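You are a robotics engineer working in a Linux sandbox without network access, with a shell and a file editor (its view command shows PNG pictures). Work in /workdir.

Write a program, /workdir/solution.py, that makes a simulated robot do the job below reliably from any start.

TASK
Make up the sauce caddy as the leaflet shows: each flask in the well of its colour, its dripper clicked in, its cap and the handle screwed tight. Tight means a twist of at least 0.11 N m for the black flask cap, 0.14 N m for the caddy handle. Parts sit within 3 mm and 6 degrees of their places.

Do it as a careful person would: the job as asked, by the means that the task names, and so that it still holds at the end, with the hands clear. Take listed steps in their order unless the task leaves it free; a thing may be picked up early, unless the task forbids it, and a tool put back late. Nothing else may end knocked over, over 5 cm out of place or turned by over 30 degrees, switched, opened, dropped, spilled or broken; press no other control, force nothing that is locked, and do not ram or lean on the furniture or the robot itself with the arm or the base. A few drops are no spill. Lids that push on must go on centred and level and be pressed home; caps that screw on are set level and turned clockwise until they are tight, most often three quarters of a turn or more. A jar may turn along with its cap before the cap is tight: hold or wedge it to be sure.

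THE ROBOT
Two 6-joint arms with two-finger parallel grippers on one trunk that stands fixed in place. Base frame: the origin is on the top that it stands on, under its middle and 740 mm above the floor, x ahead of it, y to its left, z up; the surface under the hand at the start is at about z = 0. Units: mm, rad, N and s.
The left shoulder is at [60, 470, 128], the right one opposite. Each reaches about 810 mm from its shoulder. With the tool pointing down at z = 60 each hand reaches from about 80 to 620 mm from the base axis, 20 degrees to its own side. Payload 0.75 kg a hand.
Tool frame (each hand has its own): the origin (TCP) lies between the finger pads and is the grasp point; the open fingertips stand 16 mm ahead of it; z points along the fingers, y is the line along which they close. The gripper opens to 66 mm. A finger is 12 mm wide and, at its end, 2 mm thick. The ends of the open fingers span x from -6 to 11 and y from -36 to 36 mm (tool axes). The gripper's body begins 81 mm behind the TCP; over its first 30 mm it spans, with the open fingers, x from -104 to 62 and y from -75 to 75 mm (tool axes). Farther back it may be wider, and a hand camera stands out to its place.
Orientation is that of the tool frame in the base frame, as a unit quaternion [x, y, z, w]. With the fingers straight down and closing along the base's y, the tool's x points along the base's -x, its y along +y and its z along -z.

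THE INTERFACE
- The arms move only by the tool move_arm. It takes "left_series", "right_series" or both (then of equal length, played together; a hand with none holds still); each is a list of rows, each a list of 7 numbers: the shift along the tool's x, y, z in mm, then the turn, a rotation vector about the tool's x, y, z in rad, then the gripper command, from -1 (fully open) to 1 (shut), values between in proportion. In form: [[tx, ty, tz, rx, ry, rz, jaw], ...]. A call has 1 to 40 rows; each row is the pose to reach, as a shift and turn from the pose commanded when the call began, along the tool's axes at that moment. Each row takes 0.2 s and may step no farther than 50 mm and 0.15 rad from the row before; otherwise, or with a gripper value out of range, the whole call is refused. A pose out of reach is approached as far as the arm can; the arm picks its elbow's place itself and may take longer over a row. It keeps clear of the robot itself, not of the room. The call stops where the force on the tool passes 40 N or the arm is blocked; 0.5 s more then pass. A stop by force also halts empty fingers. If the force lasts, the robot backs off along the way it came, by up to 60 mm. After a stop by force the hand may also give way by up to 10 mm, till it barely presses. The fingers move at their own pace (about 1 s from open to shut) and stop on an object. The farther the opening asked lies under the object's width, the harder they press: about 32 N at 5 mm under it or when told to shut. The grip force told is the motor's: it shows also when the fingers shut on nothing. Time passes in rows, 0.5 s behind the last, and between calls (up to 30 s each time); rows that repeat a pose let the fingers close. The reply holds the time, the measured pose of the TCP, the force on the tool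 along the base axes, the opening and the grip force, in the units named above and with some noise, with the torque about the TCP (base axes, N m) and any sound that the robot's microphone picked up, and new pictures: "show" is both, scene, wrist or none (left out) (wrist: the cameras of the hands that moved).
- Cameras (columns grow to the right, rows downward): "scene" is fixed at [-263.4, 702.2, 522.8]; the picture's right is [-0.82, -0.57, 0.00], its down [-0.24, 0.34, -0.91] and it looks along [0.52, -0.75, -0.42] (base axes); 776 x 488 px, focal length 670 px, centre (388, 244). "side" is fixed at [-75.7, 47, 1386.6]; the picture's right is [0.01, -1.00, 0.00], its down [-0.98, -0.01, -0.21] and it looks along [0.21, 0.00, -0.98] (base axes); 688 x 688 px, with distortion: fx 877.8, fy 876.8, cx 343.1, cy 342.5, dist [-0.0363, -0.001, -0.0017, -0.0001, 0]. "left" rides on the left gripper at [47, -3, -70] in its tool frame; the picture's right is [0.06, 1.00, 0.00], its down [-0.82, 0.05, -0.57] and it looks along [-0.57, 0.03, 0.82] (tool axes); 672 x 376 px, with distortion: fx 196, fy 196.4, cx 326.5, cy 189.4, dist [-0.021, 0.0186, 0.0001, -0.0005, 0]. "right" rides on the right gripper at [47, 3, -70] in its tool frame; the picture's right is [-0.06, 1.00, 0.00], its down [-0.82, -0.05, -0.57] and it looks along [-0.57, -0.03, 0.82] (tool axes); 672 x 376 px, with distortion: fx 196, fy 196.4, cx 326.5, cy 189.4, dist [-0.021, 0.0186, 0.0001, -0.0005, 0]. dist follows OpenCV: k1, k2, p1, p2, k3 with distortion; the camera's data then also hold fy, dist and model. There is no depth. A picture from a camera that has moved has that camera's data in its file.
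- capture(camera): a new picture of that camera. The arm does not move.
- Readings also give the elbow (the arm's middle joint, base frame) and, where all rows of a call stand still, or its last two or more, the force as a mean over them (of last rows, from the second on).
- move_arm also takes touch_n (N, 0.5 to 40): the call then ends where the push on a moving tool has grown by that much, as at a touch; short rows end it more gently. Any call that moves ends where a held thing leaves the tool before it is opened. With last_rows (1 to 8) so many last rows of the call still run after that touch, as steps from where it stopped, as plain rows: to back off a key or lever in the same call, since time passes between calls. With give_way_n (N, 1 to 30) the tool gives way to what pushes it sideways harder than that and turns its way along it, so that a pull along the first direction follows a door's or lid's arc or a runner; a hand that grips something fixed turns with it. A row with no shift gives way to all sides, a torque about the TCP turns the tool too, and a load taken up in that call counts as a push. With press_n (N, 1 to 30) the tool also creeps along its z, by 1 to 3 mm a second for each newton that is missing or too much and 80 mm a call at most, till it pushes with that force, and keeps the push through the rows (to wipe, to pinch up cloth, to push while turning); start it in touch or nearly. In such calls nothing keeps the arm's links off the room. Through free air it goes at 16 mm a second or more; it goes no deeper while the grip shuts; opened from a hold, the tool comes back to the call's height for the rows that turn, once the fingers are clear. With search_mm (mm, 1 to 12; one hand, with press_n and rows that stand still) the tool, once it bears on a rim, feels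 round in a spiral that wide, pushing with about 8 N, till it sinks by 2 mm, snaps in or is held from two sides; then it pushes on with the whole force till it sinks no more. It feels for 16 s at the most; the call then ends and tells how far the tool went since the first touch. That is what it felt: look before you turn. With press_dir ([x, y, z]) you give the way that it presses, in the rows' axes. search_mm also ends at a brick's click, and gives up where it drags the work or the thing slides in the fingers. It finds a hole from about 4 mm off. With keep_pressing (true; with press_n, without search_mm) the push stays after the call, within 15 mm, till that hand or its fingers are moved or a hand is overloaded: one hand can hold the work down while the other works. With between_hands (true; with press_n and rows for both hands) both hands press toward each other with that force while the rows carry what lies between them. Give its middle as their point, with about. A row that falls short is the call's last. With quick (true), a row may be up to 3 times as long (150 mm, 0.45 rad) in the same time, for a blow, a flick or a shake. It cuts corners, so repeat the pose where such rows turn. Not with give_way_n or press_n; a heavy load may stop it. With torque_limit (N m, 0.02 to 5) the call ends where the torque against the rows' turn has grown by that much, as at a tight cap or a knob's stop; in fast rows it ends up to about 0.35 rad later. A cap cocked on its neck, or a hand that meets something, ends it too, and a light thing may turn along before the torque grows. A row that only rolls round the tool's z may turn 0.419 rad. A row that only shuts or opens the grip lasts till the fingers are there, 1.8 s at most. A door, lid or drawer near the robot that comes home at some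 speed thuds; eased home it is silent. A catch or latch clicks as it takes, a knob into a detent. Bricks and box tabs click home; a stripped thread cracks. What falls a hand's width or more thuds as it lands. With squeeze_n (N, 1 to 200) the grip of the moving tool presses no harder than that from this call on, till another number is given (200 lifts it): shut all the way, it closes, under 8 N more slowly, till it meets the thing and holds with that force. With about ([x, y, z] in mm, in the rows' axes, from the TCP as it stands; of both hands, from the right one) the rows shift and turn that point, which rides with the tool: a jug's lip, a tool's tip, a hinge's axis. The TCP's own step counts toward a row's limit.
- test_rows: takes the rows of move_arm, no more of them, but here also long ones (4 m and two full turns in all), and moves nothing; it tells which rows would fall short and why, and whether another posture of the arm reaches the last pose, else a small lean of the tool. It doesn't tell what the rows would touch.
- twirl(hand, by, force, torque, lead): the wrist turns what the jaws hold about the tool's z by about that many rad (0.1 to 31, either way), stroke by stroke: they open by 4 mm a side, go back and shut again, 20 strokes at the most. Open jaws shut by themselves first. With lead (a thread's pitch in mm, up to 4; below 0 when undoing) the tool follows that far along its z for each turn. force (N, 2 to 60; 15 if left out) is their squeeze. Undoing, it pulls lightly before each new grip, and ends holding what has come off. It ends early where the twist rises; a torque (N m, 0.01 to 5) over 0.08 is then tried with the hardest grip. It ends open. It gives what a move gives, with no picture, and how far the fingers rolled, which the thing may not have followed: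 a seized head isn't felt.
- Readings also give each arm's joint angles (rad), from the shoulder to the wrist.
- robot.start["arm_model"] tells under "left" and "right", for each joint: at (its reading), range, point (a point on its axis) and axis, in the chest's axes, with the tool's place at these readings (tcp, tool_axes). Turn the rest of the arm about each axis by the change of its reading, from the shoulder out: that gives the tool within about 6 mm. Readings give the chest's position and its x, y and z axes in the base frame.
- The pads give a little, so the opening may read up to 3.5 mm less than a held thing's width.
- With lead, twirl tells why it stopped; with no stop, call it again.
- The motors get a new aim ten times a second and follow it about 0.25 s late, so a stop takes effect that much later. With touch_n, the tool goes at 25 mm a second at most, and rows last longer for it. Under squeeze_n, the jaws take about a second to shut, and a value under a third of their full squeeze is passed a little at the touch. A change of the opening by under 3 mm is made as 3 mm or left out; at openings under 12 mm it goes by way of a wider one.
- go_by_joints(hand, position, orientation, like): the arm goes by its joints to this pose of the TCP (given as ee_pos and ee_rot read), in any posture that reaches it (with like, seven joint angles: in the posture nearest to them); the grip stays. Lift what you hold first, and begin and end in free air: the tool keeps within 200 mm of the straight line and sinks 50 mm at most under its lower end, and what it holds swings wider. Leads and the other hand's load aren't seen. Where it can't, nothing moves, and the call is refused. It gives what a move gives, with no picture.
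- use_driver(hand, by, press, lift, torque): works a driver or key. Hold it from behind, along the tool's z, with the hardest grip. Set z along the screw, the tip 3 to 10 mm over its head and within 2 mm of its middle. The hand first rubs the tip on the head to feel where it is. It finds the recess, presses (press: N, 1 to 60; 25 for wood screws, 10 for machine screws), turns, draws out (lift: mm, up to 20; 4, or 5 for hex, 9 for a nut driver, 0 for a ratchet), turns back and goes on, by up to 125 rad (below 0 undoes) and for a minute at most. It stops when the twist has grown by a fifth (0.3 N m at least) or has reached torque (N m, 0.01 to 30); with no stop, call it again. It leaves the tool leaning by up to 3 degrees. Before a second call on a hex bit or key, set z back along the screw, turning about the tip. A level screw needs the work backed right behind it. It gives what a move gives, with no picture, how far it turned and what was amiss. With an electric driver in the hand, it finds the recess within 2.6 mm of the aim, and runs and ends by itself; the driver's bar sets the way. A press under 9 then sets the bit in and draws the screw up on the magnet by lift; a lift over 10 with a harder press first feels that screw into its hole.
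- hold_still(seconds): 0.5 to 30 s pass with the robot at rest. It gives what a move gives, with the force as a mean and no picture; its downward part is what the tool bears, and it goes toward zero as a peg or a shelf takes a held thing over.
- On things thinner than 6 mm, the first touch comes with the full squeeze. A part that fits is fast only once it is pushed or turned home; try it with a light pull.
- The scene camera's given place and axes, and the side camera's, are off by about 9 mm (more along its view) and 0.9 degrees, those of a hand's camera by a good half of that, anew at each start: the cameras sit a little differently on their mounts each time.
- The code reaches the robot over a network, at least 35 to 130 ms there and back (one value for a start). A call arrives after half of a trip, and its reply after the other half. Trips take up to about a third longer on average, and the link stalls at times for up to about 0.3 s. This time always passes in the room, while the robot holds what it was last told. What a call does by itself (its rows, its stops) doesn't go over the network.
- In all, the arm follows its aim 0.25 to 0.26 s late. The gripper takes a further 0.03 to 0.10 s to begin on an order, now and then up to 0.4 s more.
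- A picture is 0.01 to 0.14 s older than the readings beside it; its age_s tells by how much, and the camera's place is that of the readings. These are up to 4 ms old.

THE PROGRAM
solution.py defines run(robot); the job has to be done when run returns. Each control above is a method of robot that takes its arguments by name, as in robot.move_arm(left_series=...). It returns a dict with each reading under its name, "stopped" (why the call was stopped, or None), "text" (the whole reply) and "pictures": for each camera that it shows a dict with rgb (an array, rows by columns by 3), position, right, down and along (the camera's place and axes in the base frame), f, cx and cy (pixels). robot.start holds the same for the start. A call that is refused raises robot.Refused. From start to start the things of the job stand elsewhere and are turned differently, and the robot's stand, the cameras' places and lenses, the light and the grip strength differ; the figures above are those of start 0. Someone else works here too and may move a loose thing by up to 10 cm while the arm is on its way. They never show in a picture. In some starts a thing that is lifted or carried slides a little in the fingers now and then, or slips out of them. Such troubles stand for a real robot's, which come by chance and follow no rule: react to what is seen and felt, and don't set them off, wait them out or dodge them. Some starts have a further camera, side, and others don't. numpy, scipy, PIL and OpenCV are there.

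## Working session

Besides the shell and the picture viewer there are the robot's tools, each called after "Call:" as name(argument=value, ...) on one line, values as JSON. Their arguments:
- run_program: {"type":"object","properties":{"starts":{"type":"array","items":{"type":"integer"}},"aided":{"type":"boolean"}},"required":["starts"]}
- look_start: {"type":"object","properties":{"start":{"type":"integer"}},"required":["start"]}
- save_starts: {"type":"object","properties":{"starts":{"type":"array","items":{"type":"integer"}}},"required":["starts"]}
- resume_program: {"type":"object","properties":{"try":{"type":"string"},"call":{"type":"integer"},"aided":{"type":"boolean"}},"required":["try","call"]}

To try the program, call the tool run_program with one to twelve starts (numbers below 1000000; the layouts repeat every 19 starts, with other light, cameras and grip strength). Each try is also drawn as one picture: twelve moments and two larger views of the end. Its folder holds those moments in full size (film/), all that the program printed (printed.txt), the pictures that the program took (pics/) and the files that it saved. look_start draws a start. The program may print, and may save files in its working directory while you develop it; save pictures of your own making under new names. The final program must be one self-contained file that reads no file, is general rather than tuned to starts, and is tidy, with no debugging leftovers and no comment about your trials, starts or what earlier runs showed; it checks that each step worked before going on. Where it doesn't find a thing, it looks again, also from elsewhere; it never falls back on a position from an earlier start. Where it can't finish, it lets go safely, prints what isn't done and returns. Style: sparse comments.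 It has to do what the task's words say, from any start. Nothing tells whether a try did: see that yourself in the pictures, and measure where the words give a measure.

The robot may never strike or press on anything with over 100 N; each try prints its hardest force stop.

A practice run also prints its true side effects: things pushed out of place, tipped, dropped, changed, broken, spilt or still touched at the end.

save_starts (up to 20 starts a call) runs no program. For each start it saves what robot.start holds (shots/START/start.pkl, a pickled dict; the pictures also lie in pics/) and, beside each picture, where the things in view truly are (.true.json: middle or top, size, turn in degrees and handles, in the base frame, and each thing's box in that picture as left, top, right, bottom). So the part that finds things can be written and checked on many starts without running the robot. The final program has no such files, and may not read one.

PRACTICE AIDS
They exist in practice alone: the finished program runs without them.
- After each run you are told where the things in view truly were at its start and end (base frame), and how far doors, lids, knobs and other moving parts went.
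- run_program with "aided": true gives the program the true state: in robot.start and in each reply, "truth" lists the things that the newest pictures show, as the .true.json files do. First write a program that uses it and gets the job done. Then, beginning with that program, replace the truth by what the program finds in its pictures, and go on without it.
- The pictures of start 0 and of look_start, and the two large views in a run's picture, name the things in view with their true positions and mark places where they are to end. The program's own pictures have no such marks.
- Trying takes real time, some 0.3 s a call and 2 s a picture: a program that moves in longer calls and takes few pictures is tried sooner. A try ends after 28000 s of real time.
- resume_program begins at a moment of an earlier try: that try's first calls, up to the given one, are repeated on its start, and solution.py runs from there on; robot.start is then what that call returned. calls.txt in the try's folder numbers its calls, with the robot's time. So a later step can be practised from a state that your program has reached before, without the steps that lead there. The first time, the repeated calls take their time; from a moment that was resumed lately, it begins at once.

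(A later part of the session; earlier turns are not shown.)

```bash
cd /workdir && cat src/p5_find.py && cat src/p7_job.py && cat exp/full.py
```

```text
# ---------------------------------------------------------------- finding things

# Ranges of brightness, log(red / green) and log(green / blue), all relative to the table top.
HUES = {'dark': ((0, .5), (-.2, .16), (-.5, .1)), 'wood': ((0, .9), (.17, .6), (-.15, .4)),
        'red': ((0, 3), (.5, 9), (-1, .4)), 'yellow': ((.25, 3), (-.05, .4), (.42, 9)),
        'green': ((0, 3), (-9, -.18), (-.1, 9)), 'brown': ((0, .8), (.13, .55), (-.15, .45)),
        'beech': ((.4, 1.4), (.06, .24), (.1, .5)), 'white': ((.9, 3), (-.2, .04), (-.4, -.06))}
CELL = 3.
TABLE = np.stack(np.meshgrid(np.arange(-130, 740, CELL), np.arange(-570, 570, CELL), 0, indexing='ij'), -1)[:, :, 0]


def hue_map(shot, hue):
    image = shot.image(.7)
    logs = np.log(image + .03)
    features = image.mean(-1), logs[..., 0] - logs[..., 1], logs[..., 1] - logs[..., 2]
    return np.all([(f > low) & (f < high) for f, (low, high) in zip(features, HUES[hue])], 0).astype(np.float32)


def evidence(shots, hue, points):
    """The share of the shots, near ones counting most, that show this hue at each point."""
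    total, weight = 0, 0.15
    for shot in shots:
        seen = apply(inv(shot.arm.place(shot.q) @ shot.arm.eye()), points)
        trust = shot.shows(seen) * (350 / np.maximum(norm(seen, axis=-1), 250)) ** 3
        total, weight = total + trust * sample(hue_map(shot, hue), shot.pixels(seen)), weight + trust
    return (total / weight).astype(np.float32)


def patch(x, y, hx, hy, radius=0):
    return x, y, -1e3, 1e3, hx, hy, radius


class Sign:
    """How a thing shows from above at a height: (hue, patches, gap to a band round them without that hue)."""

    def __init__(self, height, parts, yaws=(0,), guesses=(0,), rest=np.eye(4), sigma=level(4, .05)):
        self.height, self.parts, self.rest, self.sigma = height, parts, rest, sigma
        self.yaws, self.guesses = np.radians(yaws), np.radians(guesses)

    def places(self, shots, allowed, count=5):
        """The likeliest places, each as a list of guesses at its turn."""
        span = np.arange(-100, 101) * CELL
        offsets = np.stack(np.meshgrid(span, span, 0, indexing='ij'), -1)[:, :, 0]
        scores = np.zeros((len(self.yaws), *TABLE.shape[:2]), np.float32)
        for hue, patches, gap in self.parts:
            seen = evidence(shots, hue, TABLE + self.height * Z)
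            for score, yaw in zip(scores, self.yaws):
                away = distance(patches, offsets @ spin(2, yaw))
                inside, band = away <= 0, (away > gap) & (away < 1.5 * gap + 6)
                score += cv2.filter2D(seen, -1, inside / inside.sum() - band / band.sum()) / len(self.parts)
        best = scores.max(0) * allowed
        for _ in range(count):
            at = np.unravel_index(best.argmax(), best.shape)
            if best[at] > 0.12:
                yaw = self.yaws[scores[:, at[0], at[1]].argmax()]
                yield [pose(TABLE[at], spin(2, yaw + guess)) @ self.rest for guess in self.guesses]
                best[norm(TABLE - TABLE[at], axis=-1) < 25] = 0


SIGNS = {
    'leaflet': Sign(0, [('white', [patch(0, 6, 210, 6)], 3)], range(-135, -44, 2),
                    rest=pose(R=spin(0, -.47)), sigma=level(1, .01)),
    'caddy': Sign(35, [('wood', [patch(0, 0, 75, 75, 75)], 30)], guesses=range(0, 90, 15), sigma=level(12, .1)),
    'holder': Sign(26, [('beech', [patch(0, 0, 104, 18)], 10), ('white', [patch(*s[:2, 3], 7, 7, 7) for s in SOCKETS], 8)],
                   range(0, 360, 4)),
    'cap': Sign(16, [('dark', [patch(0, 0, 9, 9, 9)], 16)], sigma=level(4, 0)),
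    'handle': Sign(11, [('wood', [patch(73, 0, 10, 10, 10)], 10), ('yellow', [patch(-14, 0, 70, 3)], 6)],
                   range(0, 360, 3), rest=LYING, sigma=level(3, .03, .004, .3)),
    **{hue + ' flask': Sign(78, [(hue, [patch(0, 0, 15, 15, 15)], 20)], guesses=(0, 30, 60), sigma=level(4, .2))
       for hue in WELLS},
}


class Finder(Cell):
    """Finds things by their colours, and makes sure of them by their edges."""

    def fit(self, thing, shots, most):
        """Measures a thing in the shots that show it best; returns the share of its edges found in them."""
        def shown(shot):
            view = inv(shot.arm.place(shot.q) @ shot.arm.eye())
            blockers = [(view @ other.place(), other.model) for other in self.known(thing)]
            return len(Edges(shot, thing.model, view @ thing.place(), blockers).u)

        counts = np.array([shown(shot) for shot in shots])
        best = [k for k in np.argsort(-counts)[:most] if counts[k] > max(12, counts.max() / 4)]
        shares = [self.measure(shots[k], [thing]) for k in best]
        return counts[best] @ shares / (counts[best].sum() + 10)

    def detect(self, thing, shots):
        """Looks all over the table for a thing, apart from where others are known to stand."""
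        sign, allowed = SIGNS[thing.name], np.ones(TABLE.shape[:2], bool)
        others = [other for other in self.known() if not other.rides_on(thing)]
        for place, model in [(other.place(), other.model) for other in others] + [(np.eye(4), FIXTURES)]:
            allowed &= distance(model.solids, apply(inv(place), TABLE + 10 * Z)) > 0
        before = self.belief.save()
        best, after = SEEN, None
        for guesses in sign.places(shots, allowed):
            for place in guesses:
                thing.put(place, sign.sigma)
                share = self.fit(thing, shots, 5) if thing.model.outlines else 1
                self.say_find(thing, place, share)
                if share > best:
                    best, after = share, self.belief.save()
                self.belief.load(before)
            if best > 0.62:
                break
        if after:
            self.belief.load(after)
            if thing is self.caddy:
                self.read_labels(shots)
        return after is not None

    def say_find(self, thing, place, share):
        pass

    def read_labels(self, shots):
        """Turns the caddy by the quarter turns that put its coloured labels right."""
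        quarters = pose(R=spin(2, np.arange(4) * np.pi / 2))
        votes = sum(evidence(shots, hue, apply(self.caddy.place() @ quarters, [(x + d, np.sign(y) * 67, CADDY_TOP)
                                                                              for d in (-8, 0, 8)])).mean(1)
                    for hue, (x, y) in WELLS.items() if hue != 'brown')
        self.caddy.put(self.caddy.place() @ quarters[votes.argmax()], level(1.5, .01))

    def survey(self):
        self.park(self.arms[1])
        shots = []
        for arm in self.arms:
            views = self.sweep(arm, SURVEYS[0])
            arm.table_colour = np.median(np.vstack([shot.rgb[shot.free > 5][::50] for shot in views]), 0)
            self.fit_fingers(arm, views)
            shots += views
        for thing in self.study(shots):
            if thing.local is None:
                self.find_again(thing)
        for dripper, socket in zip(self.drippers, SOCKETS):
            dripper.put(socket, level(.3, .001), self.holder)

    def study(self, shots):
        """Checks or finds all that stands on the table; returns the things that the shots do not show.

        The caddy comes first, since the sight of it straightens out both arms.
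        """
        if self.leaflet.local is None:
            if self.detect(self.caddy, shots):
                self.fit(self.caddy, shots, len(shots))
            self.detect(self.leaflet, shots)
        loose = [thing for thing in self.things if thing.model.outlines and thing.name in SIGNS and not thing.parent]
        lost = [thing for thing in loose if thing.local is None or self.fit(thing, shots, 4) < SEEN]
        old = [thing.local for thing in lost]
        for thing in lost:
            thing.local = None
        missing = [thing for thing in lost if not self.detect(thing, shots)]
        for thing, local in zip(lost, old):
            if thing in missing:
                thing.local = local
        for arm in self.arms:
            arm.read(arm.reply)
        return missing

    def find_again(self, thing):
        """Looks the table over afresh, then also from elsewhere, for a thing or for what it stands on."""
        shots = []
        for views in SURVEYS[::-1]:
            shots += [shot for arm in self.arms if not self.load_of(arm) for shot in self.sweep(arm, views)]
            if thing.root() not in self.study(shots):
                return
        raise Trouble('the %s cannot be found' % thing.name)


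# ---------------------------------------------------------------- the job

class Job(Hands):
    """The leaflet's steps. Each does one piece of its work from whatever state things are in."""

    def __init__(self, robot):
        super().__init__(robot)
        self.done = set()

    def seats(self, thing):
        """The (base, seat) pairs that are open to a part."""
        if thing.model is FLASK:
            return [(self.caddy, pose((*WELLS[thing.name.split()[0]], WELL_FLOOR)))]
        if thing.model is HANDLE:
            return [(self.caddy, pose(Z * HANDLE_REST))]
        taken = [other.parent for other in self.known(thing) if other.model is thing.model]
        height = FLASK_TOP if thing.model is DRIPPER else CAP_REST
        return [(flask, pose(Z * height)) for flask in self.flasks.values() if flask not in taken]

    def fetch(self, parts):
        """Takes up one of the parts, the one for the most awkward seat first; returns (arm, part, base, seat)."""
        for part in parts:
            if part.held():
                base, seat = min(self.seats(part), key=lambda option: self.ends(
                    part.parent, part, option[0].place() @ option[1], inv(part.local), 1)[1])
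                return part.parent, part, base, seat
        plans = [[(*self.plan(part, part.place(), base.place() @ seat), part, base, seat)
                  for base, seat in self.seats(part)] for part in parts]
        costs = np.array([[min(plan[0], 1e3) for plan in row] for row in plans])
        pairs = zip(*linear_sum_assignment(costs ** 2)) if costs.shape[1] > 1 else ((k, 0) for k in range(len(parts)))
        _, arm, grip, part, base, seat = max((plans[i][k] for i, k in pairs), key=lambda plan: plan[0] if plan[1] else -1)
        self.say('fetch', part.name, base.name, _, arm and (arm.name, 180 - np.degrees(lean(grip))))
        if arm is None:
            self.relay(part, base.place() @ seat)
            return self.fetch(parts)
        self.take(arm, part, grip)
        return arm, part, base, seat

    def confirm(self, arm, part, seat, tolerance):
        """Looks whether a part that was let go sits on its seat."""
        part.parent.loosen(level(.5, .005))
        part.loosen(level(0, 0, .01, 2.5))
        self.need(arm, part)
        self.say('confirm', part.name, (part.local - seat)[:3, 3], np.degrees(lean(part.local)))
        if abs(part.local[2, 3] - seat[2, 3]) > tolerance or lean(part.local) > .1:
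            raise Trouble('the %s does not sit right' % part.name)

    def place_flask(self, flasks):
        arm, flask, caddy, seat = self.fetch(flasks)
        goal = self.mate(arm, flask, caddy, seat)
        arm.slide(goal(-2), 8, touching=True)
        self.release(arm, flask, caddy, seat)
        self.confirm(arm, flask, seat, 3)
        flask.put(seat @ pose(R=spin(2, heading(flask.local))), level(.5, .02), caddy)
        self.done.add(flask)

    def click_dripper(self, drippers):
        arm, dripper, flask, seat = self.fetch(drippers)
        self.mate(arm, dripper, flask, seat)
        if not self.press(arm, dripper.local[:3, 3], (6, 12, 18, 23, 28, 33)):
            arm.rise(25)
            raise Trouble('the dripper did not click in')
        self.release(arm, dripper, flask, seat)
        self.done.add(dripper)
        self.confirm(arm, dripper, seat, 3)
        dripper.put(seat, level(.2, 0), flask)

    def screw_cap(self, caps):
        cap = next((cap for cap in caps if cap.rides_on(self.caddy)), None)
        if cap is None:
            arm, cap, flask, seat = self.fetch(caps)
            goal = self.mate(arm, cap, flask, seat)
            arm.slide(goal(-2), 4, touching=True)
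            self.release(arm, cap, flask, seat)
            self.confirm(arm, cap, seat, 4)
        self.screw(cap)
        self.done.add(cap)

    def screw_handle(self, handles):
        handle, = handles
        (caddy, seat), = self.seats(handle)
        if handle.parent is not caddy:
            arm, grip, _ = self.strokes(handle, apply(caddy.place(), seat[:3, 3]))
            if not self.held_by_knob():
                giver = self.other(arm)
                meeting = pose((280, 0, 310), spin(0, -arm.side * np.pi / 4)) @ pose((0, 0, -160))
                if handle.parent is arm:
                    self.tidy_up()
                if not handle.held():
                    if self.plan(handle, handle.place(), meeting, [giver])[0] > 20:
                        self.relay(handle, meeting, [giver])
                    self.take(giver, handle, self.plan(handle, handle.place(), meeting, [giver])[2])
                self.pass_handle(giver, meeting, grip)
            arm = handle.parent
            goal = self.mate(arm, handle, caddy, seat)
            arm.slide(goal(-1), 4, touching=True)
            self.release(arm, handle, caddy, seat)
            handle.loosen(level(0, 0, .03, .5))
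            self.confirm(arm, handle, seat, 4)
        self.screw(handle)
        self.done.add(handle)

    def tidy_up(self):
        """Puts down whatever a hand still holds."""
        for arm in self.arms:
            thing = self.load_of(arm)
            if thing and thing.model is DRIPPER:
                seat = max(SOCKETS, key=lambda seat: min([norm((other.local - seat)[:3, 3]) for other in self.known()
                                                          if other.parent is self.holder], default=0))
                goal = self.mate(arm, thing, self.holder, seat)
                arm.slide(goal(-1), 4, touching=True)
                self.release(arm, thing, self.holder, seat)
            elif thing:
                self.set_down(arm, thing, self.free_places(thing, thing.place()[:3, 3]))

    def attempt(self, step, *arguments):
        try:
            step(*arguments)
            return True
        except (Trouble, self.robot.Refused) as trouble:
            print(trouble)
            return False

    def work(self):
        """Goes through the steps in order; returns the parts that are not in place."""
        steps = [(self.place_flask, list(self.flasks.values())), (self.click_dripper, self.drippers),
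                 (self.screw_cap, self.caps), (self.screw_handle, [self.handle])]
        if any(self.attempt(self.survey) for _ in range(2)):
            for step, parts in steps:
                failures = 0
                while failures < 7 and not self.done.issuperset(parts):
                    failures = 0 if self.attempt(step, [part for part in parts if part not in self.done]) else failures + 1
                    if failures in (2, 4):
                        self.attempt(self.tidy_up)
                if failures:
                    break
        self.attempt(self.tidy_up)
        for arm in self.arms:
            self.attempt(self.park, arm)
        return [part.name for _, parts in steps for part in parts if part not in self.done]


def run(robot):
    missing = Job(robot).work()
    print('not done: ' + ', '.join(missing) if missing else 'the caddy is made up')
import pickle, time, sys, traceback, os
np.set_printoptions(precision=2,suppress=True,linewidth=200)
class Logged:
    def __init__(s,robot):
        s.r=robot;s.start=robot.start;s.Refused=robot.Refused;s.n=0;s.t=0;s.f=open('log.pk','wb');s.put('start',{},robot.start);s.truth=[]
    def put(s,*e): pickle.dump(e,s.f);s.f.flush()
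    def __getattr__(s,name):
        def call(**k):
            o=getattr(s.r,name)(**k);s.n+=1;s.t=o.get('t',s.t);s.put(name,k,o);s.truth=o.get('truth') or s.truth
            extra=[l for l in o['text'].split('\n') if 'sound' in l.lower() or 'heard' in l.lower()]
            if o.get('stopped') or extra: s.c.say('!!',o.get('stopped'),*extra)
            return o
        return call
class Dev(Job):
    def __init__(s,robot):
        s.out=open('say.txt','w');robot.c=s;Arm.log=staticmethod(lambda *w:s.say('       ',*w));super().__init__(robot)
    def say(s,*w): print('%d %.0fs'%(s.robot.n,s.robot.t),*[round(x,3) if isinstance(x,float) else x for x in w],file=s.out,flush=True)
    def say_find(s,t,p,sh): s.say('   find',t.name,p[:2,3].round(),round(sh,2))
    def note(s,group,best,a):
        g=[t for t in group if t.match.count>=10]
        if g: s.say('      look %.2f%s'%(best,'' if a is None else ' SLACK %.1f'%a[0]),' | '.join('%s n%d %.2f su%.0f %s'%(t.name[:6],t.match.count,t.match.share,t.match.surprise,np.round(t.match.step[:3],1)) for t in g))
    def attempt(s,step,*a):
        try: step(*a);s.say('OK',step.__name__);ok=True
        except (Trouble,s.robot.Refused) as e:
            s.say('TROUBLE',step.__name__,e,'<',' '.join('%s:%d'%(f.name,f.lineno) for f in traceback.extract_tb(sys.exc_info()[2])[1:]));print(s.robot.n,e);ok=False
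            s.troubles=getattr(s,'troubles',0)+1
            if s.troubles>MAX_TROUBLES: raise SystemExit
        s.dump();return ok
    def dump(c):
        ids=c.arms+c.things;n=c.things[-1].slot.stop
        d=dict(P=c.belief.P[:n,:n],active=c.active and c.arms.index(c.active),done=[ids.index(t) for t in c.done],
           arms=[{k:getattr(a,k) for k in ('error','table_colour','jaw','load','slack','q_seen','mount','aimed','q','opening','reply')} for a in c.arms],
           things=[(t.parent and ids.index(t.parent),t.local) for t in c.things])
        os.makedirs('ck',exist_ok=True);pickle.dump(d,open('ck/%d.ck'%c.robot.n,'wb'))
    def restore(c,path):
        d=pickle.load(open(path,'rb'));ids=c.arms+c.things
        c.belief.P=d['P'];c.active=None if d['active'] is None else c.arms[d['active']];c.done={ids[k] for k in d['done']}
        for a,v in zip(c.arms,d['arms']): a.__dict__.update(v)
        for t,(p,l) in zip(c.things,d['things']): t.parent=None if p is None else ids[p];t.local=l
        c.survey=lambda:None
MAX_TROUBLES=8
RESUME=None
def run(robot):
    t0=time.process_time();r=Logged(robot)
    if RESUME: r.start=pickle.load(open('/workdir/shots/0/start.pkl','rb'))
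    c=Dev(r)
    if RESUME: c.restore('/workdir/runs/%s/ck/%d.ck'%RESUME)
    try: print('missing',c.work())
    except SystemExit: print('gave up')
    except Exception: traceback.print_exc(file=sys.stdout);traceback.print_exc(file=c.out)
    print('cpu %.0f calls %d'%(time.process_time()-t0,r.n))
```

```bash
cd /workdir && cat src/p6_hands.py
```

```text
# ---------------------------------------------------------------- handling

def above(T, height):
    return pose(Z * height) @ T


def tip_grip(height, tilt, back=0.):
    """The tool in a standing part's frame, with the fingertips at this height on its axis."""
    return pose((0, 0, height), downward(0, np.radians(tilt))) @ pose((back - 4, 0, -16))


def rod_grip(along, tilt, turn):
    """The tool across the rod of a handle whose x axis points down."""
    return pose((3.5, 0, along), spin(1, np.radians(tilt) + np.pi / 2) @ spin(2, turn)) @ pose((-4, 0, -16))


def turns(count):
    return pose(R=spin(2, np.arange(count) * 2 * np.pi / count))


class Way:
    """How a kind of part is handled. Pairs are for taking and for leaving it; heights are over its seat."""

    def __init__(self, grips, count, width, spread, lifts, mouth, foot=0, mass=0.):
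        self.grips, self.turns, self.width, self.spread, self.lifts = grips, turns(count), width, spread, lifts
        self.mouth, self.foot, self.mass = mouth, foot * Z, mass


class Thread:
    """How a kind of part is screwed: grips with their costs, its height when tight and the twist it needs."""

    def __init__(self, grips, pitch, seat, twist):
        self.grips, self.pitch, self.seat, self.twist = grips, pitch, seat, twist


TILTS = (0, 10, 20, 30, 40, 50)
WAYS = {
    FLASK: Way([(tip_grip(66, tilt, 2), (tilt - 10) / 4) for tilt in TILTS[1:]],
               4, 41.5, (66, 53), (72, 50), mouth=32, mass=.15),
    DRIPPER: Way([(tip_grip(5.7 + tilt / 13, tilt), tilt / 3) for tilt in TILTS],
                 24, 10.5, (32, 28), (36, 22), mouth=8, foot=-8),
    CAP: Way([(tip_grip(10, tilt, -tilt / 20), tilt / 4) for tilt in TILTS],
             24, 27.5, (56, 44), (45, 35), mouth=8),
    HANDLE: Way([(rod_grip(along, tilt, turn), abs(tilt) / 4 + abs(along - 85) / 20 + 20 * (along + 2 * tilt > 100))
                 for along in (85, 50, 120) for tilt in (0, -20, 20, -35, 35) for turn in (0, np.pi)],
                24, 8.5, (32, 46), (50, 12), mouth=6.5),
}
THREADS = {
    CAP: Thread([(tip_grip(6 + tilt / 12, tilt, 3 - tilt / 7), tilt / 5) for tilt in TILTS[:4]], 3.5, CAP_SEAT, .11),
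    HANDLE: Thread([(pose((0, 0, 158.5), downward(0, np.radians(tilt))) @ pose((-1, 0, 0)), tilt / 4)
                    for tilt in TILTS[:4]], 1.5, HANDLE_SEAT, .14),
}
NOTCHES = 48


class Hands(Finder):
    """Takes things up and brings them where they belong."""

    def station(self, arm, tools, lift, opening, ignore, alone=True):
        """The cost of working at each of these tool poses, infinite where the arm cannot."""
        cost = np.full(len(tools), np.inf)
        able = arm.reaches(above(tools, -4)) & arm.reaches(above(tools, lift))
        if able.any():
            q = arm.solve(np.concatenate([above(tools[able], height) for height in (0, lift / 2, lift)]))
            room = self.room(arm, q, opening, ignore, alone=alone).reshape(3, -1).min(0)
            q = q[able.sum():-able.sum()]
            posture = .4 * abs(q[:, 5]) + abs(q[:, 3]) + 60 * np.maximum(0, 1 - q[:, 2]) ** 2 + 8 * np.maximum(0, .6 - q[:, 4])
            cost[able] = np.where(room > 0, posture + .5 * np.maximum(0, 10 - room), np.inf)
        return cost

    def ends(self, arm, thing, place, grip, end):
        """The best turn, and its cost, for taking (end 0) or leaving (end 1) a thing at a place."""
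        way = WAYS[thing.model]
        cost = self.station(arm, place @ way.turns @ grip, way.lifts[end], way.spread[end], [thing])
        return way.turns[cost.argmin()], cost.min()

    def plan(self, thing, start, goal, arms=None, end=1):
        """The cheapest (cost, arm, grip) that takes the thing from one place to another."""
        best = (np.inf, None, None)
        for grip, cost in WAYS[thing.model].grips:
            for arm in arms or self.arms:
                if cost < best[0]:
                    turn, taking = self.ends(arm, thing, start, grip, 0)
                    total = cost + taking + (self.ends(arm, thing, goal, grip, end)[1] if taking < np.inf else 0)
                    if total < best[0]:
                        best = (total, arm, turn @ grip)
        return best

    def need(self, arm, thing, *others):
        """Looks at a thing that must be in its place, and searches for it if it is not."""
        if thing in self.look(arm, thing, *others) and self.look(arm, thing):
            self.find_again(thing)
            raise Trouble('the %s was not where it had been' % thing.name)

    def check_hold(self, arm, thing):
        if arm.opening < 4:
            arm.load = 0.
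            thing.hand_to(None)
            self.find_again(thing)
            raise Trouble('the %s slipped out of the hand' % thing.name)

    def take(self, arm, thing, grip):
        way, planned = WAYS[thing.model], thing.place()
        arm.grip(way.spread[0])
        self.travel(arm, above(planned @ grip, way.lifts[0]))
        thing.root().loosen(level(.5, .005))
        self.need(arm, thing)
        if norm((thing.place() @ grip - planned @ grip)[:3, 3]) > 6:
            raise Trouble('the %s has been moved' % thing.name)
        arm.slide(above(thing.place() @ grip, 12), 18)
        self.look(arm, thing)
        arm.slide(thing.place() @ grip, 6)
        arm.settle(thing.place() @ grip, (4, 0, 16), .8, 1.3)
        arm.grip(0, squeeze_n=200)
        if abs(arm.opening - way.width) > 4:
            arm.grip(way.spread[0])
            arm.rise(way.lifts[0])
            thing.root().loosen(level(3, .05))
            raise Trouble('the fingers did not close on the %s' % thing.name)
        self.attach(arm, thing)
        self.look(arm, thing)
        arm.load = way.mass
        arm.slide(above(arm.place(), way.lifts[0]), 12)
        self.check_hold(arm, thing)
        self.look(arm, thing)

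    def attach(self, arm, thing):
        """The closing fingers push the thing about a little and centre it between them."""
        thing.root().loosen(level(1.5, .01))
        thing.hand_to(arm)
        thing.loosen([.2, .5, .2, .005, .006, .012])
        origin, axis = thing.local[:3, 3], thing.local[:3, 2]
        gripped = origin - axis * (origin @ axis)
        slope = np.r_[Y, np.cross(gripped, Y)] @ twists(thing.local)
        self.belief.fuse(np.eye(len(self.belief.P))[thing.slot], np.outer(slope, slope) / .09, -slope * gripped[1] / .09)

    def mate(self, arm, thing, base, seat):
        """Brings the held thing over its seat on the base and lowers it until it has gone in."""
        way = WAYS[thing.model]
        turn, cost = self.ends(arm, thing, base.place() @ seat, inv(thing.local), 1)
        if cost == np.inf:
            raise Trouble('the %s cannot be brought to its place in this grip' % thing.name)

        def goal(height, aside=(0, 0)):
            return pose((*aside, height)) @ base.place() @ seat @ turn @ inv(thing.local)

        def height():
            return (thing.place() - base.place() @ seat)[2, 3]

        self.travel(arm, goal(way.lifts[1]))
        for attempt in range(12):
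            self.check_hold(arm, thing)
            base.root().loosen(level(.3, .003))
            base.loosen(level(.3, .003))
            self.need(arm, base, thing)
            if attempt == 0:
                arm.slide(goal(way.mouth + 7), 10)
                self.look(arm, base, thing)
            aside = spin(2, 2.4 * attempt)[:2, 0] * .4 * max(0, attempt - 1) ** .7
            foot = apply(thing.local, way.foot)
            arm.settle(goal(way.mouth + 4, aside), foot, .4, 2.2)
            before = (thing.place() - base.place() @ seat)[:3, 3]
            for shift in (apply(goal(way.mouth - 6, aside), foot) - apply(arm.place(), foot), -3.5 * Z):
                arm.trim(foot, shift, touching=True)
                self.say('mate', thing.name, attempt, before - way.mouth * Z, apply(arm.place(), foot) - apply(goal(way.mouth), foot), arm.force())
                if height() < way.mouth - 3.6:
                    return goal
                if arm.force()[2] > 5.5:
                    break
            arm.slide(above(arm.place(), way.mouth + 7 - height()), 6)
        raise Trouble('the %s does not go into its place' % thing.name)

    def release(self, arm, thing, base, seat):
        way = WAYS[thing.model]
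        local = inv(base.place() @ seat) @ thing.place()
        arm.grip(way.spread[1])
        arm.load = 0.
        thing.put(seat @ pose(R=spin(2, heading(local))), level(.5, .02, .002, .5), base)
        arm.rise(way.lifts[0])

    def press(self, arm, tip, forces):
        """Pushes straight down with growing force until something snaps; whether it did."""
        q, start, side = arm.q, apply(arm.place(), tip), np.zeros(3)
        for force in forces:
            stopped = arm.push(q, tip, side - force * Z)
            gone, snapped = apply(arm.place(), tip) - start, 'snap' in arm.reply['text']
            side -= .3 * gone * (1, 1, 0)
            if snapped or stopped or gone[2] < -8:
                break
        self.say('press', force, gone, arm.force(), snapped, stopped)
        arm.push(q, tip, np.zeros(3))
        return snapped

    def free_places(self, thing, near):
        """Places on the table with room all round, the nearest first."""
        grid = np.array([(x, y, 0) for x in range(140, 441, 30) for y in range(-330, 331, 30)], float)
        places = pose(grid[np.argsort(norm(grid[:, :2] - near[:2], axis=1))])
        if thing is self.handle:
            places = (places[:, None] @ turns(4) @ LYING).reshape(-1, 4, 4)
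        points = apply(places, skin(thing.model)[::5, :3])
        obstacles = [(other.place(), other.model) for other in self.known(thing)] + [(np.eye(4), FIXTURES)]
        gap = np.min([distance(model.solids, apply(inv(place), points)).min(1) for place, model in obstacles], 0)
        return places[gap > 32]

    def set_down(self, arm, thing, places, suits=lambda place: True):
        """Leaves the held thing at the first of the places that the arm can bring it to and that suits."""
        way = WAYS[thing.model]
        for place in places:
            turn, cost = self.ends(arm, thing, place, inv(thing.local), 0)
            if cost < 15 and suits(place):
                break
        else:
            raise Trouble('no place to put the %s down' % thing.name)
        self.travel(arm, above(place @ turn @ inv(thing.local), 25))
        self.check_hold(arm, thing)
        self.look(arm, thing)
        goal = place @ turn @ inv(thing.local)
        arm.slide(above(goal, 7), 8)
        arm.slide(above(goal, -3), 4, touching=True)
        arm.grip(way.spread[0])
        arm.load = 0.
        thing.put(place @ turn, level(2.5, .04))
        arm.rise(way.lifts[0])
        self.need(arm, thing)

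    def relay(self, thing, goal, arms=None):
        """Moves a thing to a place on the table from where one of the arms can take it to its goal."""
        def suits(place):
            return self.plan(thing, place, goal, arms)[0] < 16

        start = thing.place()
        places = self.free_places(thing, np.array([260, start[1, 3] / 6]))[:160]
        for k, place in enumerate(places):
            _, arm, grip = self.plan(thing, start, place, end=0) if suits(place) else (0, None, None)
            if arm:
                self.take(arm, thing, grip)
                return self.set_down(arm, thing, places[k:], suits)
        raise Trouble('the %s is out of reach' % thing.name)

    def held_by_knob(self):
        return self.handle.held() and inv(self.handle.local)[2, 3] > 145

    def pass_handle(self, giver, meeting, grip):
        """The giver holds the handle out by its rod and the other hand takes it by the knob."""
        handle, taker, way = self.handle, self.other(giver), WAYS[HANDLE]
        turn, cost = self.ends(giver, handle, meeting, inv(handle.local), 1)
        if cost == np.inf:
            raise Trouble('the handle cannot be held out in this grip')
        self.travel(giver, meeting @ turn @ inv(handle.local))
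        self.check_hold(giver, handle)
        self.look(giver, handle)
        cost = self.station(taker, handle.place() @ way.turns @ grip, 1, 56, [handle], alone=False)
        if cost.min() == np.inf:
            raise Trouble('the knob cannot be reached')
        grip = way.turns[cost.argmin()] @ grip
        taker.grip(56)
        self.travel(taker, handle.place() @ above(grip, 55), alone=False)
        for height in (20, 0):
            self.look(taker, handle)
            taker.slide(handle.place() @ above(grip, height), 12)
        self.look(taker, handle)
        taker.settle(handle.place() @ grip)
        taker.grip(0, squeeze_n=200)
        if abs(taker.opening - 28) > 4:
            taker.grip(56)
            taker.slide(handle.place() @ above(grip, 55))
            raise Trouble('the fingers did not close on the knob')
        giver.grip(36)
        self.attach(taker, handle)
        handle.loosen([.7, .3, .7, .01, .02, .001])
        giver.slide(giver.place() @ pose((0, 0, -60)))
        self.look(giver, handle)
        self.look(taker, handle)
        self.park(giver)
        self.active = taker

    def strokes(self, thing, origin):
        """The best arm, grip and clockwise run of turns for screwing a thing that stands at the origin."""
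        best, circle = (np.inf, None, None, None), turns(NOTCHES)[::-1]
        for arm in self.arms:
            for grip, cost in THREADS[thing.model].grips:
                tools = pose(origin) @ circle @ grip
                costs = self.station(arm, tools, 25, 44, [thing])
                costs[abs(arm.solve(tools)[:, 5]) > 2.6] = np.inf
                for count in (4, 8, 12, 16, 24, 32):
                    runs = (np.arange(NOTCHES)[:, None] + np.arange(count + 2)) % NOTCHES
                    totals = cost + costs[runs].max(1) + 80 / count
                    if totals.min() < best[0]:
                        best = (totals.min(), arm, grip, circle[runs[totals.argmin()]])
        if best[1] is None:
            raise Trouble('neither hand has room to screw the %s' % thing.name)
        return best[1:]

    def screw(self, thing):
        """Turns a thing clockwise, stroke by stroke, until the twist is enough; the grip slips before a thread strips."""
        thread = THREADS[thing.model]
        arm, grip, run = self.strokes(thing, thing.place()[:3, 3])
        self.say('strokes', thing.name, arm.name, 180 - np.degrees(lean(grip)), len(run))
        head = grip[2, 3] * Z

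        def tools(notches):
            return pose(apply(thing.place(), head) - head) @ run[notches] @ grip

        at, turned, idle, twist = len(run) // 2, 0, [], 0.
        arm.grip(44)
        self.travel(arm, above(tools(at), 25))
        self.need(arm, thing)
        arm.slide(tools(at), 10)
        while turned < 5 * NOTCHES and twist < thread.twist + .05:
            arm.follow(arm.pace(np.vstack([arm.q, arm.solve(tools(np.arange(at, -1, -1)))]), 25, .14))
            self.look(arm, thing)
            arm.slide(tools(1))
            idle.append(arm.twist())
            arm.settle(tools(1), tolerance=.8)
            arm.grip(0, squeeze_n=22)
            if abs(arm.opening - 27.5) > 4:
                break
            at, axis, start, high = 1, pose(apply(thing.place(), head)), arm.place(), []
            while at < len(run) - 1 and len(high) < 3:
                notches = np.arange(at + 1, min(at + (2 if high else 9), len(run)))
                gone = (notches - 1) / NOTCHES
                path = axis @ pose(-gone[:, None] * thread.pitch * Z, spin(2, -2 * np.pi * gone)) @ inv(axis) @ start
                limit = {} if high else {'torque_limit': .07}
                stopped = arm.follow(arm.solve(path), touching=True, onset=.008, **limit)
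                reached = notches[norm((path - arm.place())[:, :3, :3], axis=(1, 2)).argmin()]
                at, turned = reached, turned + reached - at
                self.say('   turn', at, turned, arm.twist(), arm.opening, arm.force(), (arm.place() - path[reached - notches[0]])[:3, 3], stopped)
                if arm.opening < 23:
                    break
                if stopped or high or arm.twist() > np.median(idle) + .11:
                    high.append(arm.twist())
                else:
                    idle.append(arm.twist())
            if high:
                twist = max(high) - np.median(idle)
            arm.grip(44)
            thing.local = above(thing.local, -(at - 1) * thread.pitch / NOTCHES)
            thing.local[2, 3] = max(thing.local[2, 3], thread.seat)
            thing.root().loosen(level(.5, .005))
            thing.parent.loosen(level(.4, .01))
            thing.loosen(level(.2, 0, .005, .8))
            self.say(' stroke', turned, twist, np.median(idle), thing.local[:3, 3])
        arm.rise(25)
        self.need(arm, thing)
        self.say('screwed', thing.local[:3, 3], np.degrees(lean(thing.local)))
        if twist < thread.twist + .05 or thing.local[2, 3] > thread.seat + 2.8:
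            raise Trouble('the %s is not screwed tight' % thing.name)
```

```bash
cd /workdir && ls runs | tail -40 | tr '\n' ' '; echo; grep -v '      look\|   find\| trim ' runs/024_start42/say.txt | awk '$1>330' | cut -c1-170 | head -150
```

```text
008_start0 009_start0 010_start0 011_start0 012_start0 013_start0 014_start0 015_start0 016_start0 017_start0 018_start0 019_start0 020_start0 021_start0 022_start21 022_start22 022_start23 022_start24 022_start25 022_start26 022_start27 022_start28 022_start29 022_start31 022_start32 022_start35 023_start38 023_start42 023_start46 023_start49 024_start38 024_start39 024_start42 024_start44 024_start46 024_start49 025_start38 026_start38 027_start38 028_start38 
331 457s mate brown flask 1 [0.42 3.73 4.19] [ 2.08 -4.72  1.74] [-0.9  2.7  2.9]
332 458s mate brown flask 1 [0.42 3.73 4.19] [ 1.94 -4.87  1.8 ] [-4.4 10.6  4.3]
341 469s mate brown flask 2 [0.09 0.21 5.68] [ 0.34 -2.18  0.88] [-1.5  1.7  3.5]
342 470s mate brown flask 2 [0.09 0.21 5.68] [ 0.66 -0.52 -0.77] [-4.6  9.1  2.3]
350 481s mate brown flask 3 [0.43 0.36 3.63] [ 1.06  0.09 -3.98] [-2.7  4.1 -1.2]
354 487s confirm brown flask [-0.67 -0.14  1.73] 0.343
354 487s OK place_flask
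354 487s fetch green flask caddy 0.58 ('left', np.float64(10.000000000000028))
374 514s mate green flask 0 [ 0.08 -0.2   6.36] [-0.75 -0.7  -0.47] [-1.8  5.3  4.6]
375 516s mate green flask 0 [ 0.08 -0.2   6.36] [-0.75 -0.71 -0.67] [-1.7  5.4  7.6]
384 527s mate green flask 1 [-0.27  1.73  3.66] [-0.04 -0.44 -0.57] [-4.7  8.5  3.2]
385 528s mate green flask 1 [-0.27  1.73  3.66] [-0.07 -0.6  -0.61] [-5.8 11.4  8.2]
394 540s mate green flask 2 [-2.57 -0.57  5.07] [ 0.53 -0.24 -4.98] [-0.8  0.8 -0.3]
398 546s confirm green flask [-0.05  0.43  1.54] 0.324
398 546s OK place_flask
398 546s fetch dripper red flask 12.246 ('right', np.float64(20.0))
420 582s mate dripper 0 [-0.19 -0.02  9.49] [ 0.29 -0.49 -3.57] [-1.3 -2.   1.4]
421 583s mate dripper 0 [-0.19 -0.02  9.49] [-0.04 -0.43 -7.21] [ -6.4 -10.7  -0.8]
425 591s !! None heard: snap
425 591s press 23 [-0.35 -0.79 -1.8 ] [ 1.7  1.  21.4] True None
429 597s confirm dripper [ 0.02  0.31 -0.2 ] 0.081
429 597s OK click_dripper
429 597s fetch dripper green flask 8.971 ('right', np.float64(10.000000000000028))
453 629s mate dripper 0 [-0.01  0.02  5.76] [-0.46 -1.29 -3.96] [-3.1 -7.4 -1.9]
459 640s !! None heard: snap
459 640s press 33 [-0.36 -0.85 -4.58] [ 3.1  9.6 27.9] True None
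463 647s confirm dripper [-0.29  0.19 -0.48] 0.281
463 647s OK click_dripper
463 647s fetch dripper yellow flask 6.669 ('right', np.float64(0.0))
484 674s mate dripper 0 [-0.53 -0.28  4.2 ] [-0.97  0.99 -0.59] [-3.7 -5.7  4.9]
485 675s mate dripper 0 [-0.53 -0.28  4.2 ] [-0.31  2.75 -2.29] [2.  1.  3.1]
492 685s mate dripper 1 [ 0.05 -0.1   4.  ] [ 0.1   0.   -5.04] [-4.5 -5.1 -0.7]
497 694s !! None heard: snap
497 694s press 28 [ 0.12 -0.32 -4.4 ] [-4.3 -6.4 20.2] True None
501 700s confirm dripper [-0.04 -0.15 -0.42] 0.033
501 700s OK click_dripper
501 700s fetch dripper brown flask 5.326 ('right', np.float64(0.0))
522 726s mate dripper 0 [0.5  0.06 4.  ] [-0.63 -1.16 -4.15] [-2.9 -5.  -0.1]
526 734s !! None heard: snap
526 734s press 23 [ 0.25 -0.04 -3.46] [-0.5  0.6 21.4] True None
530 739s confirm dripper [-0.31  0.12 -2.04] 0.054
530 739s OK click_dripper
530 739s fetch cap green flask 3.667 ('right', np.float64(10.000000000000028))
551 770s mate cap 0 [ 1.08 -0.44  4.1 ] [-0.76 -0.47 -2.32] [-0.7  1.2  1.4]
552 772s mate cap 0 [ 1.08 -0.44  4.1 ] [-0.57 -0.7  -6.53] [-1.9 -4.   1.6]
556 776s confirm cap [-0.14  0.22 -0.3 ] 0.757
556 776s strokes cap left 0.0 34
572 808s    turn 9 8 0.13 28.2 [-2.   4.3 -0.1] [ 0.3  -0.58  0.12] None
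573 810s    turn 17 16 0.17 27.9 [ 2.2 -6.1  6.8] [-0.2  -1.44 -0.34] None
574 813s    turn 25 24 0.1 27.9 [ 3.1 -6.2  6.1] [-0.59 -0.52 -0.27] None
575 815s    turn 33 32 0.12 27.9 [ 2.2 -2.8  0.5] [ 0.32  0.24 -0.21] None
576 817s  stroke 32 0.0 0.13 [  0.21   0.38 115.29]
585 836s    turn 9 40 0.14 27.6 [-1.3  4.1  0.3] [0.52 0.53 0.14] None
586 838s    turn 17 48 0.13 27.6 [ 2.2 -6.4  3.8] [ 0.13 -0.96  0.04] None
587 840s    turn 25 56 0.09 27.6 [ 2.8 -7.7  3.9] [-0.63 -0.09 -0.19] None
588 843s    turn 33 64 0.13 27.6 [ 2.8 -7.7  2.9] [-0.01  0.2   0.18] None
589 844s  stroke 64 0.0 0.13 [  0.25   0.07 113.71]
595 860s    turn 9 72 0.15 26.4 [-0.8  2.3 -0.7] [0.5  0.48 0.01] None
596 862s    turn 17 80 0.11 26.4 [ 0.7 -1.5  1.3] [ 1.26 -0.22  0.37] None
597 865s    turn 25 88 0.09 26.4 [ 2.9 -6.7  6. ] [0.65 0.07 0.33] None
598 867s    turn 33 96 0.32 26.4 [ 2.3 -7.2  5.1] [ 0.77 -0.02  0.21] None
599 869s  stroke 96 0.195 0.125 [  0.08  -0.16 111.96]
601 870s screwed [  0.04  -0.53 111.8 ] 0.161
601 870s OK screw_cap
601 870s fetch cap red flask 3.244 ('left', np.float64(10.000000000000028))
627 909s mate cap 0 [0.25 1.31 0.94] [0.64 0.13 0.03] [-4.6  5.5  2.6]
628 910s mate cap 0 [0.25 1.31 0.94] [ 0.83 -0.17  0.03] [-4.9  5.7  5.5]
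637 922s mate cap 1 [-0.88 -0.51  4.84] [ 1.03 -0.52  0.07] [-4.7  7.   1.7]
638 923s mate cap 1 [-0.88 -0.51  4.84] [ 1.66 -2.24  0.21] [-2.5  2.2  6.8]
646 933s mate cap 2 [-0.19 -0.58  5.19] [-0.57  0.11 -4.81] [-0.7 -0.7  2.3]
650 938s confirm cap [-0.01 -0.02  0.47] 0.7
650 938s strokes cap left 0.0 34
662 957s    turn 9 8 0.14 27.9 [ 4.3 -7.9  5.4] [ 0.29 -1.   -0.45] None
663 960s    turn 17 16 0.1 27.9 [ 2.5 -3.   1.6] [-1.12 -0.51 -0.36] None
664 962s    turn 25 24 0.13 27.9 [-5.4  8.2  0.5] [-1.5   0.85 -0.18] None
665 964s    turn 33 32 0.12 27.9 [-6.2  8.3  0.1] [ 0.12  1.34 -0.17] None
666 966s  stroke 32 0.0 0.13 [ -0.07  -0.03 116.12]
675 985s    turn 9 40 0.08 27.6 [ 1.3 -1.1  3.4] [-0.12 -0.6  -0.6 ] None
676 988s    turn 17 48 0.13 27.6 [-1.3  1.5 -0.3] [-1.03 -0.03 -0.55] None
677 990s    turn 25 56 0.15 27.6 [-2.   0.6 -0.1] [-1.12  0.72 -0.  ] None
678 992s    turn 33 64 0.12 27.6 [-3.9  6.8 -0.6] [ 0.04  1.93 -0.14] None
679 993s  stroke 64 0.0 0.125 [ -0.04   0.1  114.1 ]
684 1007s    turn 9 72 0.08 26.0 [-2.2  3.1  0.1] [-0.22  0.83 -0.05] None
685 1010s    turn 17 80 0.13 26.0 [-1.1  2.5  0.8] [0.43 1.25 0.64] None
686 1012s    turn 25 88 0.11 26.0 [ 4.7 -7.7  5.2] [ 0.38  0.28 -0.07] None
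687 1014s    turn 33 96 0.28 26.0 [ 4.8 -6.6  2.2] [-0.07  0.43  0.21] None
688 1016s  stroke 96 0.155 0.125 [ -0.09   0.21 112.03]
699 1035s !! stopped in row 3 (left hand): the torque grew by the amount asked; the commanded pose is now the measured one
699 1035s    turn 3 98 -0.16 26.0 [ 0.9 -2.6  0.2] [0.01 0.34 0.04] stopped in row 3 (left hand): the torque grew by the amount asked; the commanded pose is now the measu
700 1036s    turn 4 99 0.39 26.4 [ 0.1 -2.   1.6] [-0.14  0.26  0.12] None
701 1037s    turn 5 100 0.54 27.0 [-4.2  3.3 -0.9] [-0.48  0.38  0.2 ] None
702 1038s  stroke 100 0.42 0.12 [ -0.07   0.23 111.84]
704 1040s screwed [  0.09   0.11 112.36] 0.721
704 1040s OK screw_cap
704 1040s fetch cap yellow flask 1.934 ('right', np.float64(0.0))
726 1073s mate cap 0 [0.18 0.18 4.53] [-0.84 -1.09 -0.51] [-6.2 -9.9  0.7]
727 1074s mate cap 0 [0.18 0.18 4.53] [-0.25 -0.44 -0.73] [1.2 0.4 7.8]
736 1086s mate cap 1 [1.02 0.18 2.5 ] [-0.61 -0.9  -5.17] [ -7.1 -12.   -3.9]
740 1091s confirm cap [-0.07  0.04 -0.75] 1.28
740 1091s strokes cap right 0.0 34
755 1115s    turn 9 8 0.12 26.4 [-1.3 -2.3  0.5] [-0.27 -0.26  0.51] None
756 1118s    turn 17 16 0.11 26.4 [ 2.5  5.  -0.4] [ 0.3  -0.52  1.32] None
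757 1120s    turn 25 24 0.1 26.4 [0.3 2.4 0.8] [-0.16 -1.25 -0.05] None
758 1122s    turn 33 32 0.08 26.4 [ 6.6 12.4  4.3] [-0.39 -0.2   0.46] None
759 1123s  stroke 32 0.0 0.1 [ -0.32  -0.06 116.  ]
765 1139s    turn 9 40 0.13 27.9 [3.2 4.4 4.5] [ 0.04 -0.26  0.07] None
766 1141s    turn 17 48 0.1 27.9 [-3.7 -5.5  0.1] [-0.43 -0.33  0.08] None
767 1143s    turn 25 56 0.1 27.9 [-0.2 -0.6  1. ] [-1.04  0.26  0.19] None
768 1145s    turn 33 64 0.12 27.9 [1.7 3.6 4.4] [-0.5  1.1  0.2] None
769 1146s  stroke 64 0.0 0.1 [ -0.2    0.07 114.55]
778 1165s    turn 9 72 0.09 27.6 [-1.1 -0.6  0.3] [0.27 0.29 0.14] None
779 1168s    turn 17 80 0.1 27.6 [0.9 1.1 3.8] [0.57 0.61 0.33] None
780 1170s    turn 25 88 0.12 27.6 [4.6 8.9 8.4] [ 0.47 -0.    0.18] None
781 1172s    turn 33 96 0.26 27.6 [3.4 7.8 4.7] [-0.3   0.19  0.25] None
782 1173s  stroke 96 0.16 0.1 [ -0.09   0.1  112.6 ]
784 1175s screwed [ -0.11   0.07 112.15] 0.322
784 1175s OK screw_cap
784 1175s fetch cap brown flask 0.439 ('right', np.float64(0.0))
805 1207s mate cap 0 [ 0.14 -0.22  3.63] [ 0.23 -0.82 -3.45] [0.2 0.1 2.2]
806 1208s mate cap 0 [ 0.14 -0.22  3.63] [-0.23 -0.44 -7.42] [-3.6 -7.9 -0.2]
810 1213s confirm cap [ 0.64 -0.29 -0.95] 0.92
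810 1213s strokes cap right 0.0 34
819 1229s    turn 9 8 0.05 27.0 [-3.5 -5.5  0.5] [ 0.01 -2.08  0.6 ] None
820 1231s    turn 17 16 0.09 27.0 [-5.7 -9.2  0.7] [-0.43 -1.53  2.54] None
821 1234s    turn 25 24 0.08 27.0 [-1.8 -3.9  0.2] [-0.78 -0.32  1.68] None
822 1236s    turn 33 32 0.07 26.7 [0.7 2.9 0.5] [-0.52  0.72  0.39] None
823 1237s  stroke 32 0.0 0.07 [ -0.05  -0.09 116.49]
828 1250s    turn 9 40 0.11 26.4 [-4.  -7.5 -1.1] [-1.2  -1.35  1.89] None
829 1253s    turn 17 48 0.07 26.4 [-1.  -4.8  0.7] [-1.81 -0.39  2.68] None
830 1255s    turn 25 56 0.08 26.4 [0.8 3.  0.1] [-1.03  0.79  2.54] None
831 1257s    turn 33 64 0.08 26.4 [ 6.3 10.4  2.5] [-0.45  1.02  0.37] None
832 1258s  stroke 64 0.0 0.075 [ -0.18  -0.14 114.21]
839 1276s    turn 9 72 0.12 27.9 [-2.2 -3.9 -0.5] [-0.31 -0.21 -0.1 ] None
840 1278s    turn 17 80 0.11 27.9 [-3.6 -7.6 -1. ] [-0.09  0.05  0.16] None
841 1280s    turn 25 88 0.1 27.9 [4.  7.8 6.1] [0.51 0.59 0.24] None
842 1282s    turn 33 96 0.2 27.9 [3.7 8.2 3.2] [0.27 0.57 0.02] None
843 1284s  stroke 96 0.12 0.08 [ -0.22  -0.18 112.09]
848 1296s !! stopped in row 2 (right hand): the torque grew by the amount asked; the commanded pose is now the measured one
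848 1296s    turn 2 97 -0.14 27.9 [1.6 3.6 1.1] [ 0.39 -0.21 -0.02] stopped in row 2 (right hand): the torque grew by the amount asked; the commanded pose is now the meas
849 1297s    turn 3 98 0.27 28.2 [-3.5 -8.1  0.2] [-0.88 -0.22  0.08] None
850 1298s    turn 4 99 0.25 27.9 [-1.7 -2.8  0.3] [-2.27  0.67  0.51] None
851 1299s  stroke 99 0.19 0.08 [  0.53  -0.2  112.  ]
853 1300s screwed [  0.59  -0.22 111.78] 1.054
853 1300s OK screw_cap
900 1371s mate handle 0 [-0.07  1.18  2.56] [ 1.39 -2.4   1.47] [-4.5  9.5  0.4]
901 1372s mate handle 0 [-0.07  1.18  2.56] [ 1.69 -2.6   1.47] [ 1.2  0.2 10.1]
910 1383s mate handle 1 [0.03 0.8  4.6 ] [ 1.15 -1.41  1.39] [-0.9 -0.3  6.2]
919 1394s mate handle 2 [ 0.71 -1.05  2.46] [ 1.11 -1.65  1.45] [-5.1  9.7  1.7]
920 1395s mate handle 2 [ 0.71 -1.05  2.46] [ 1.89 -2.3   1.48] [ 1.4 -1.9 12.4]
929 1407s mate handle 3 [-0.4   1.31  1.8 ] [ 0.77 -0.2   1.25] [-3.3  5.1  5.4]
```

```bash
cd /workdir && cat runs/024_start42/printed.txt | head -30; ls runs/024_start42; nproc; free -g; df -h /workdir
```

```text
157 the red flask does not go into its place
missing []
cpu 54 calls 1067
calls.txt
ck
film.png
printed.txt
say.txt
solution.py
2
               total        used        free      shared  buff/cache   available
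Mem:               3           0           3           0           0           3
Swap:              0           0           0
Filesystem      Size  Used Avail Use% Mounted on
/dev/vda        252G  2.5G   79G   4% /
```

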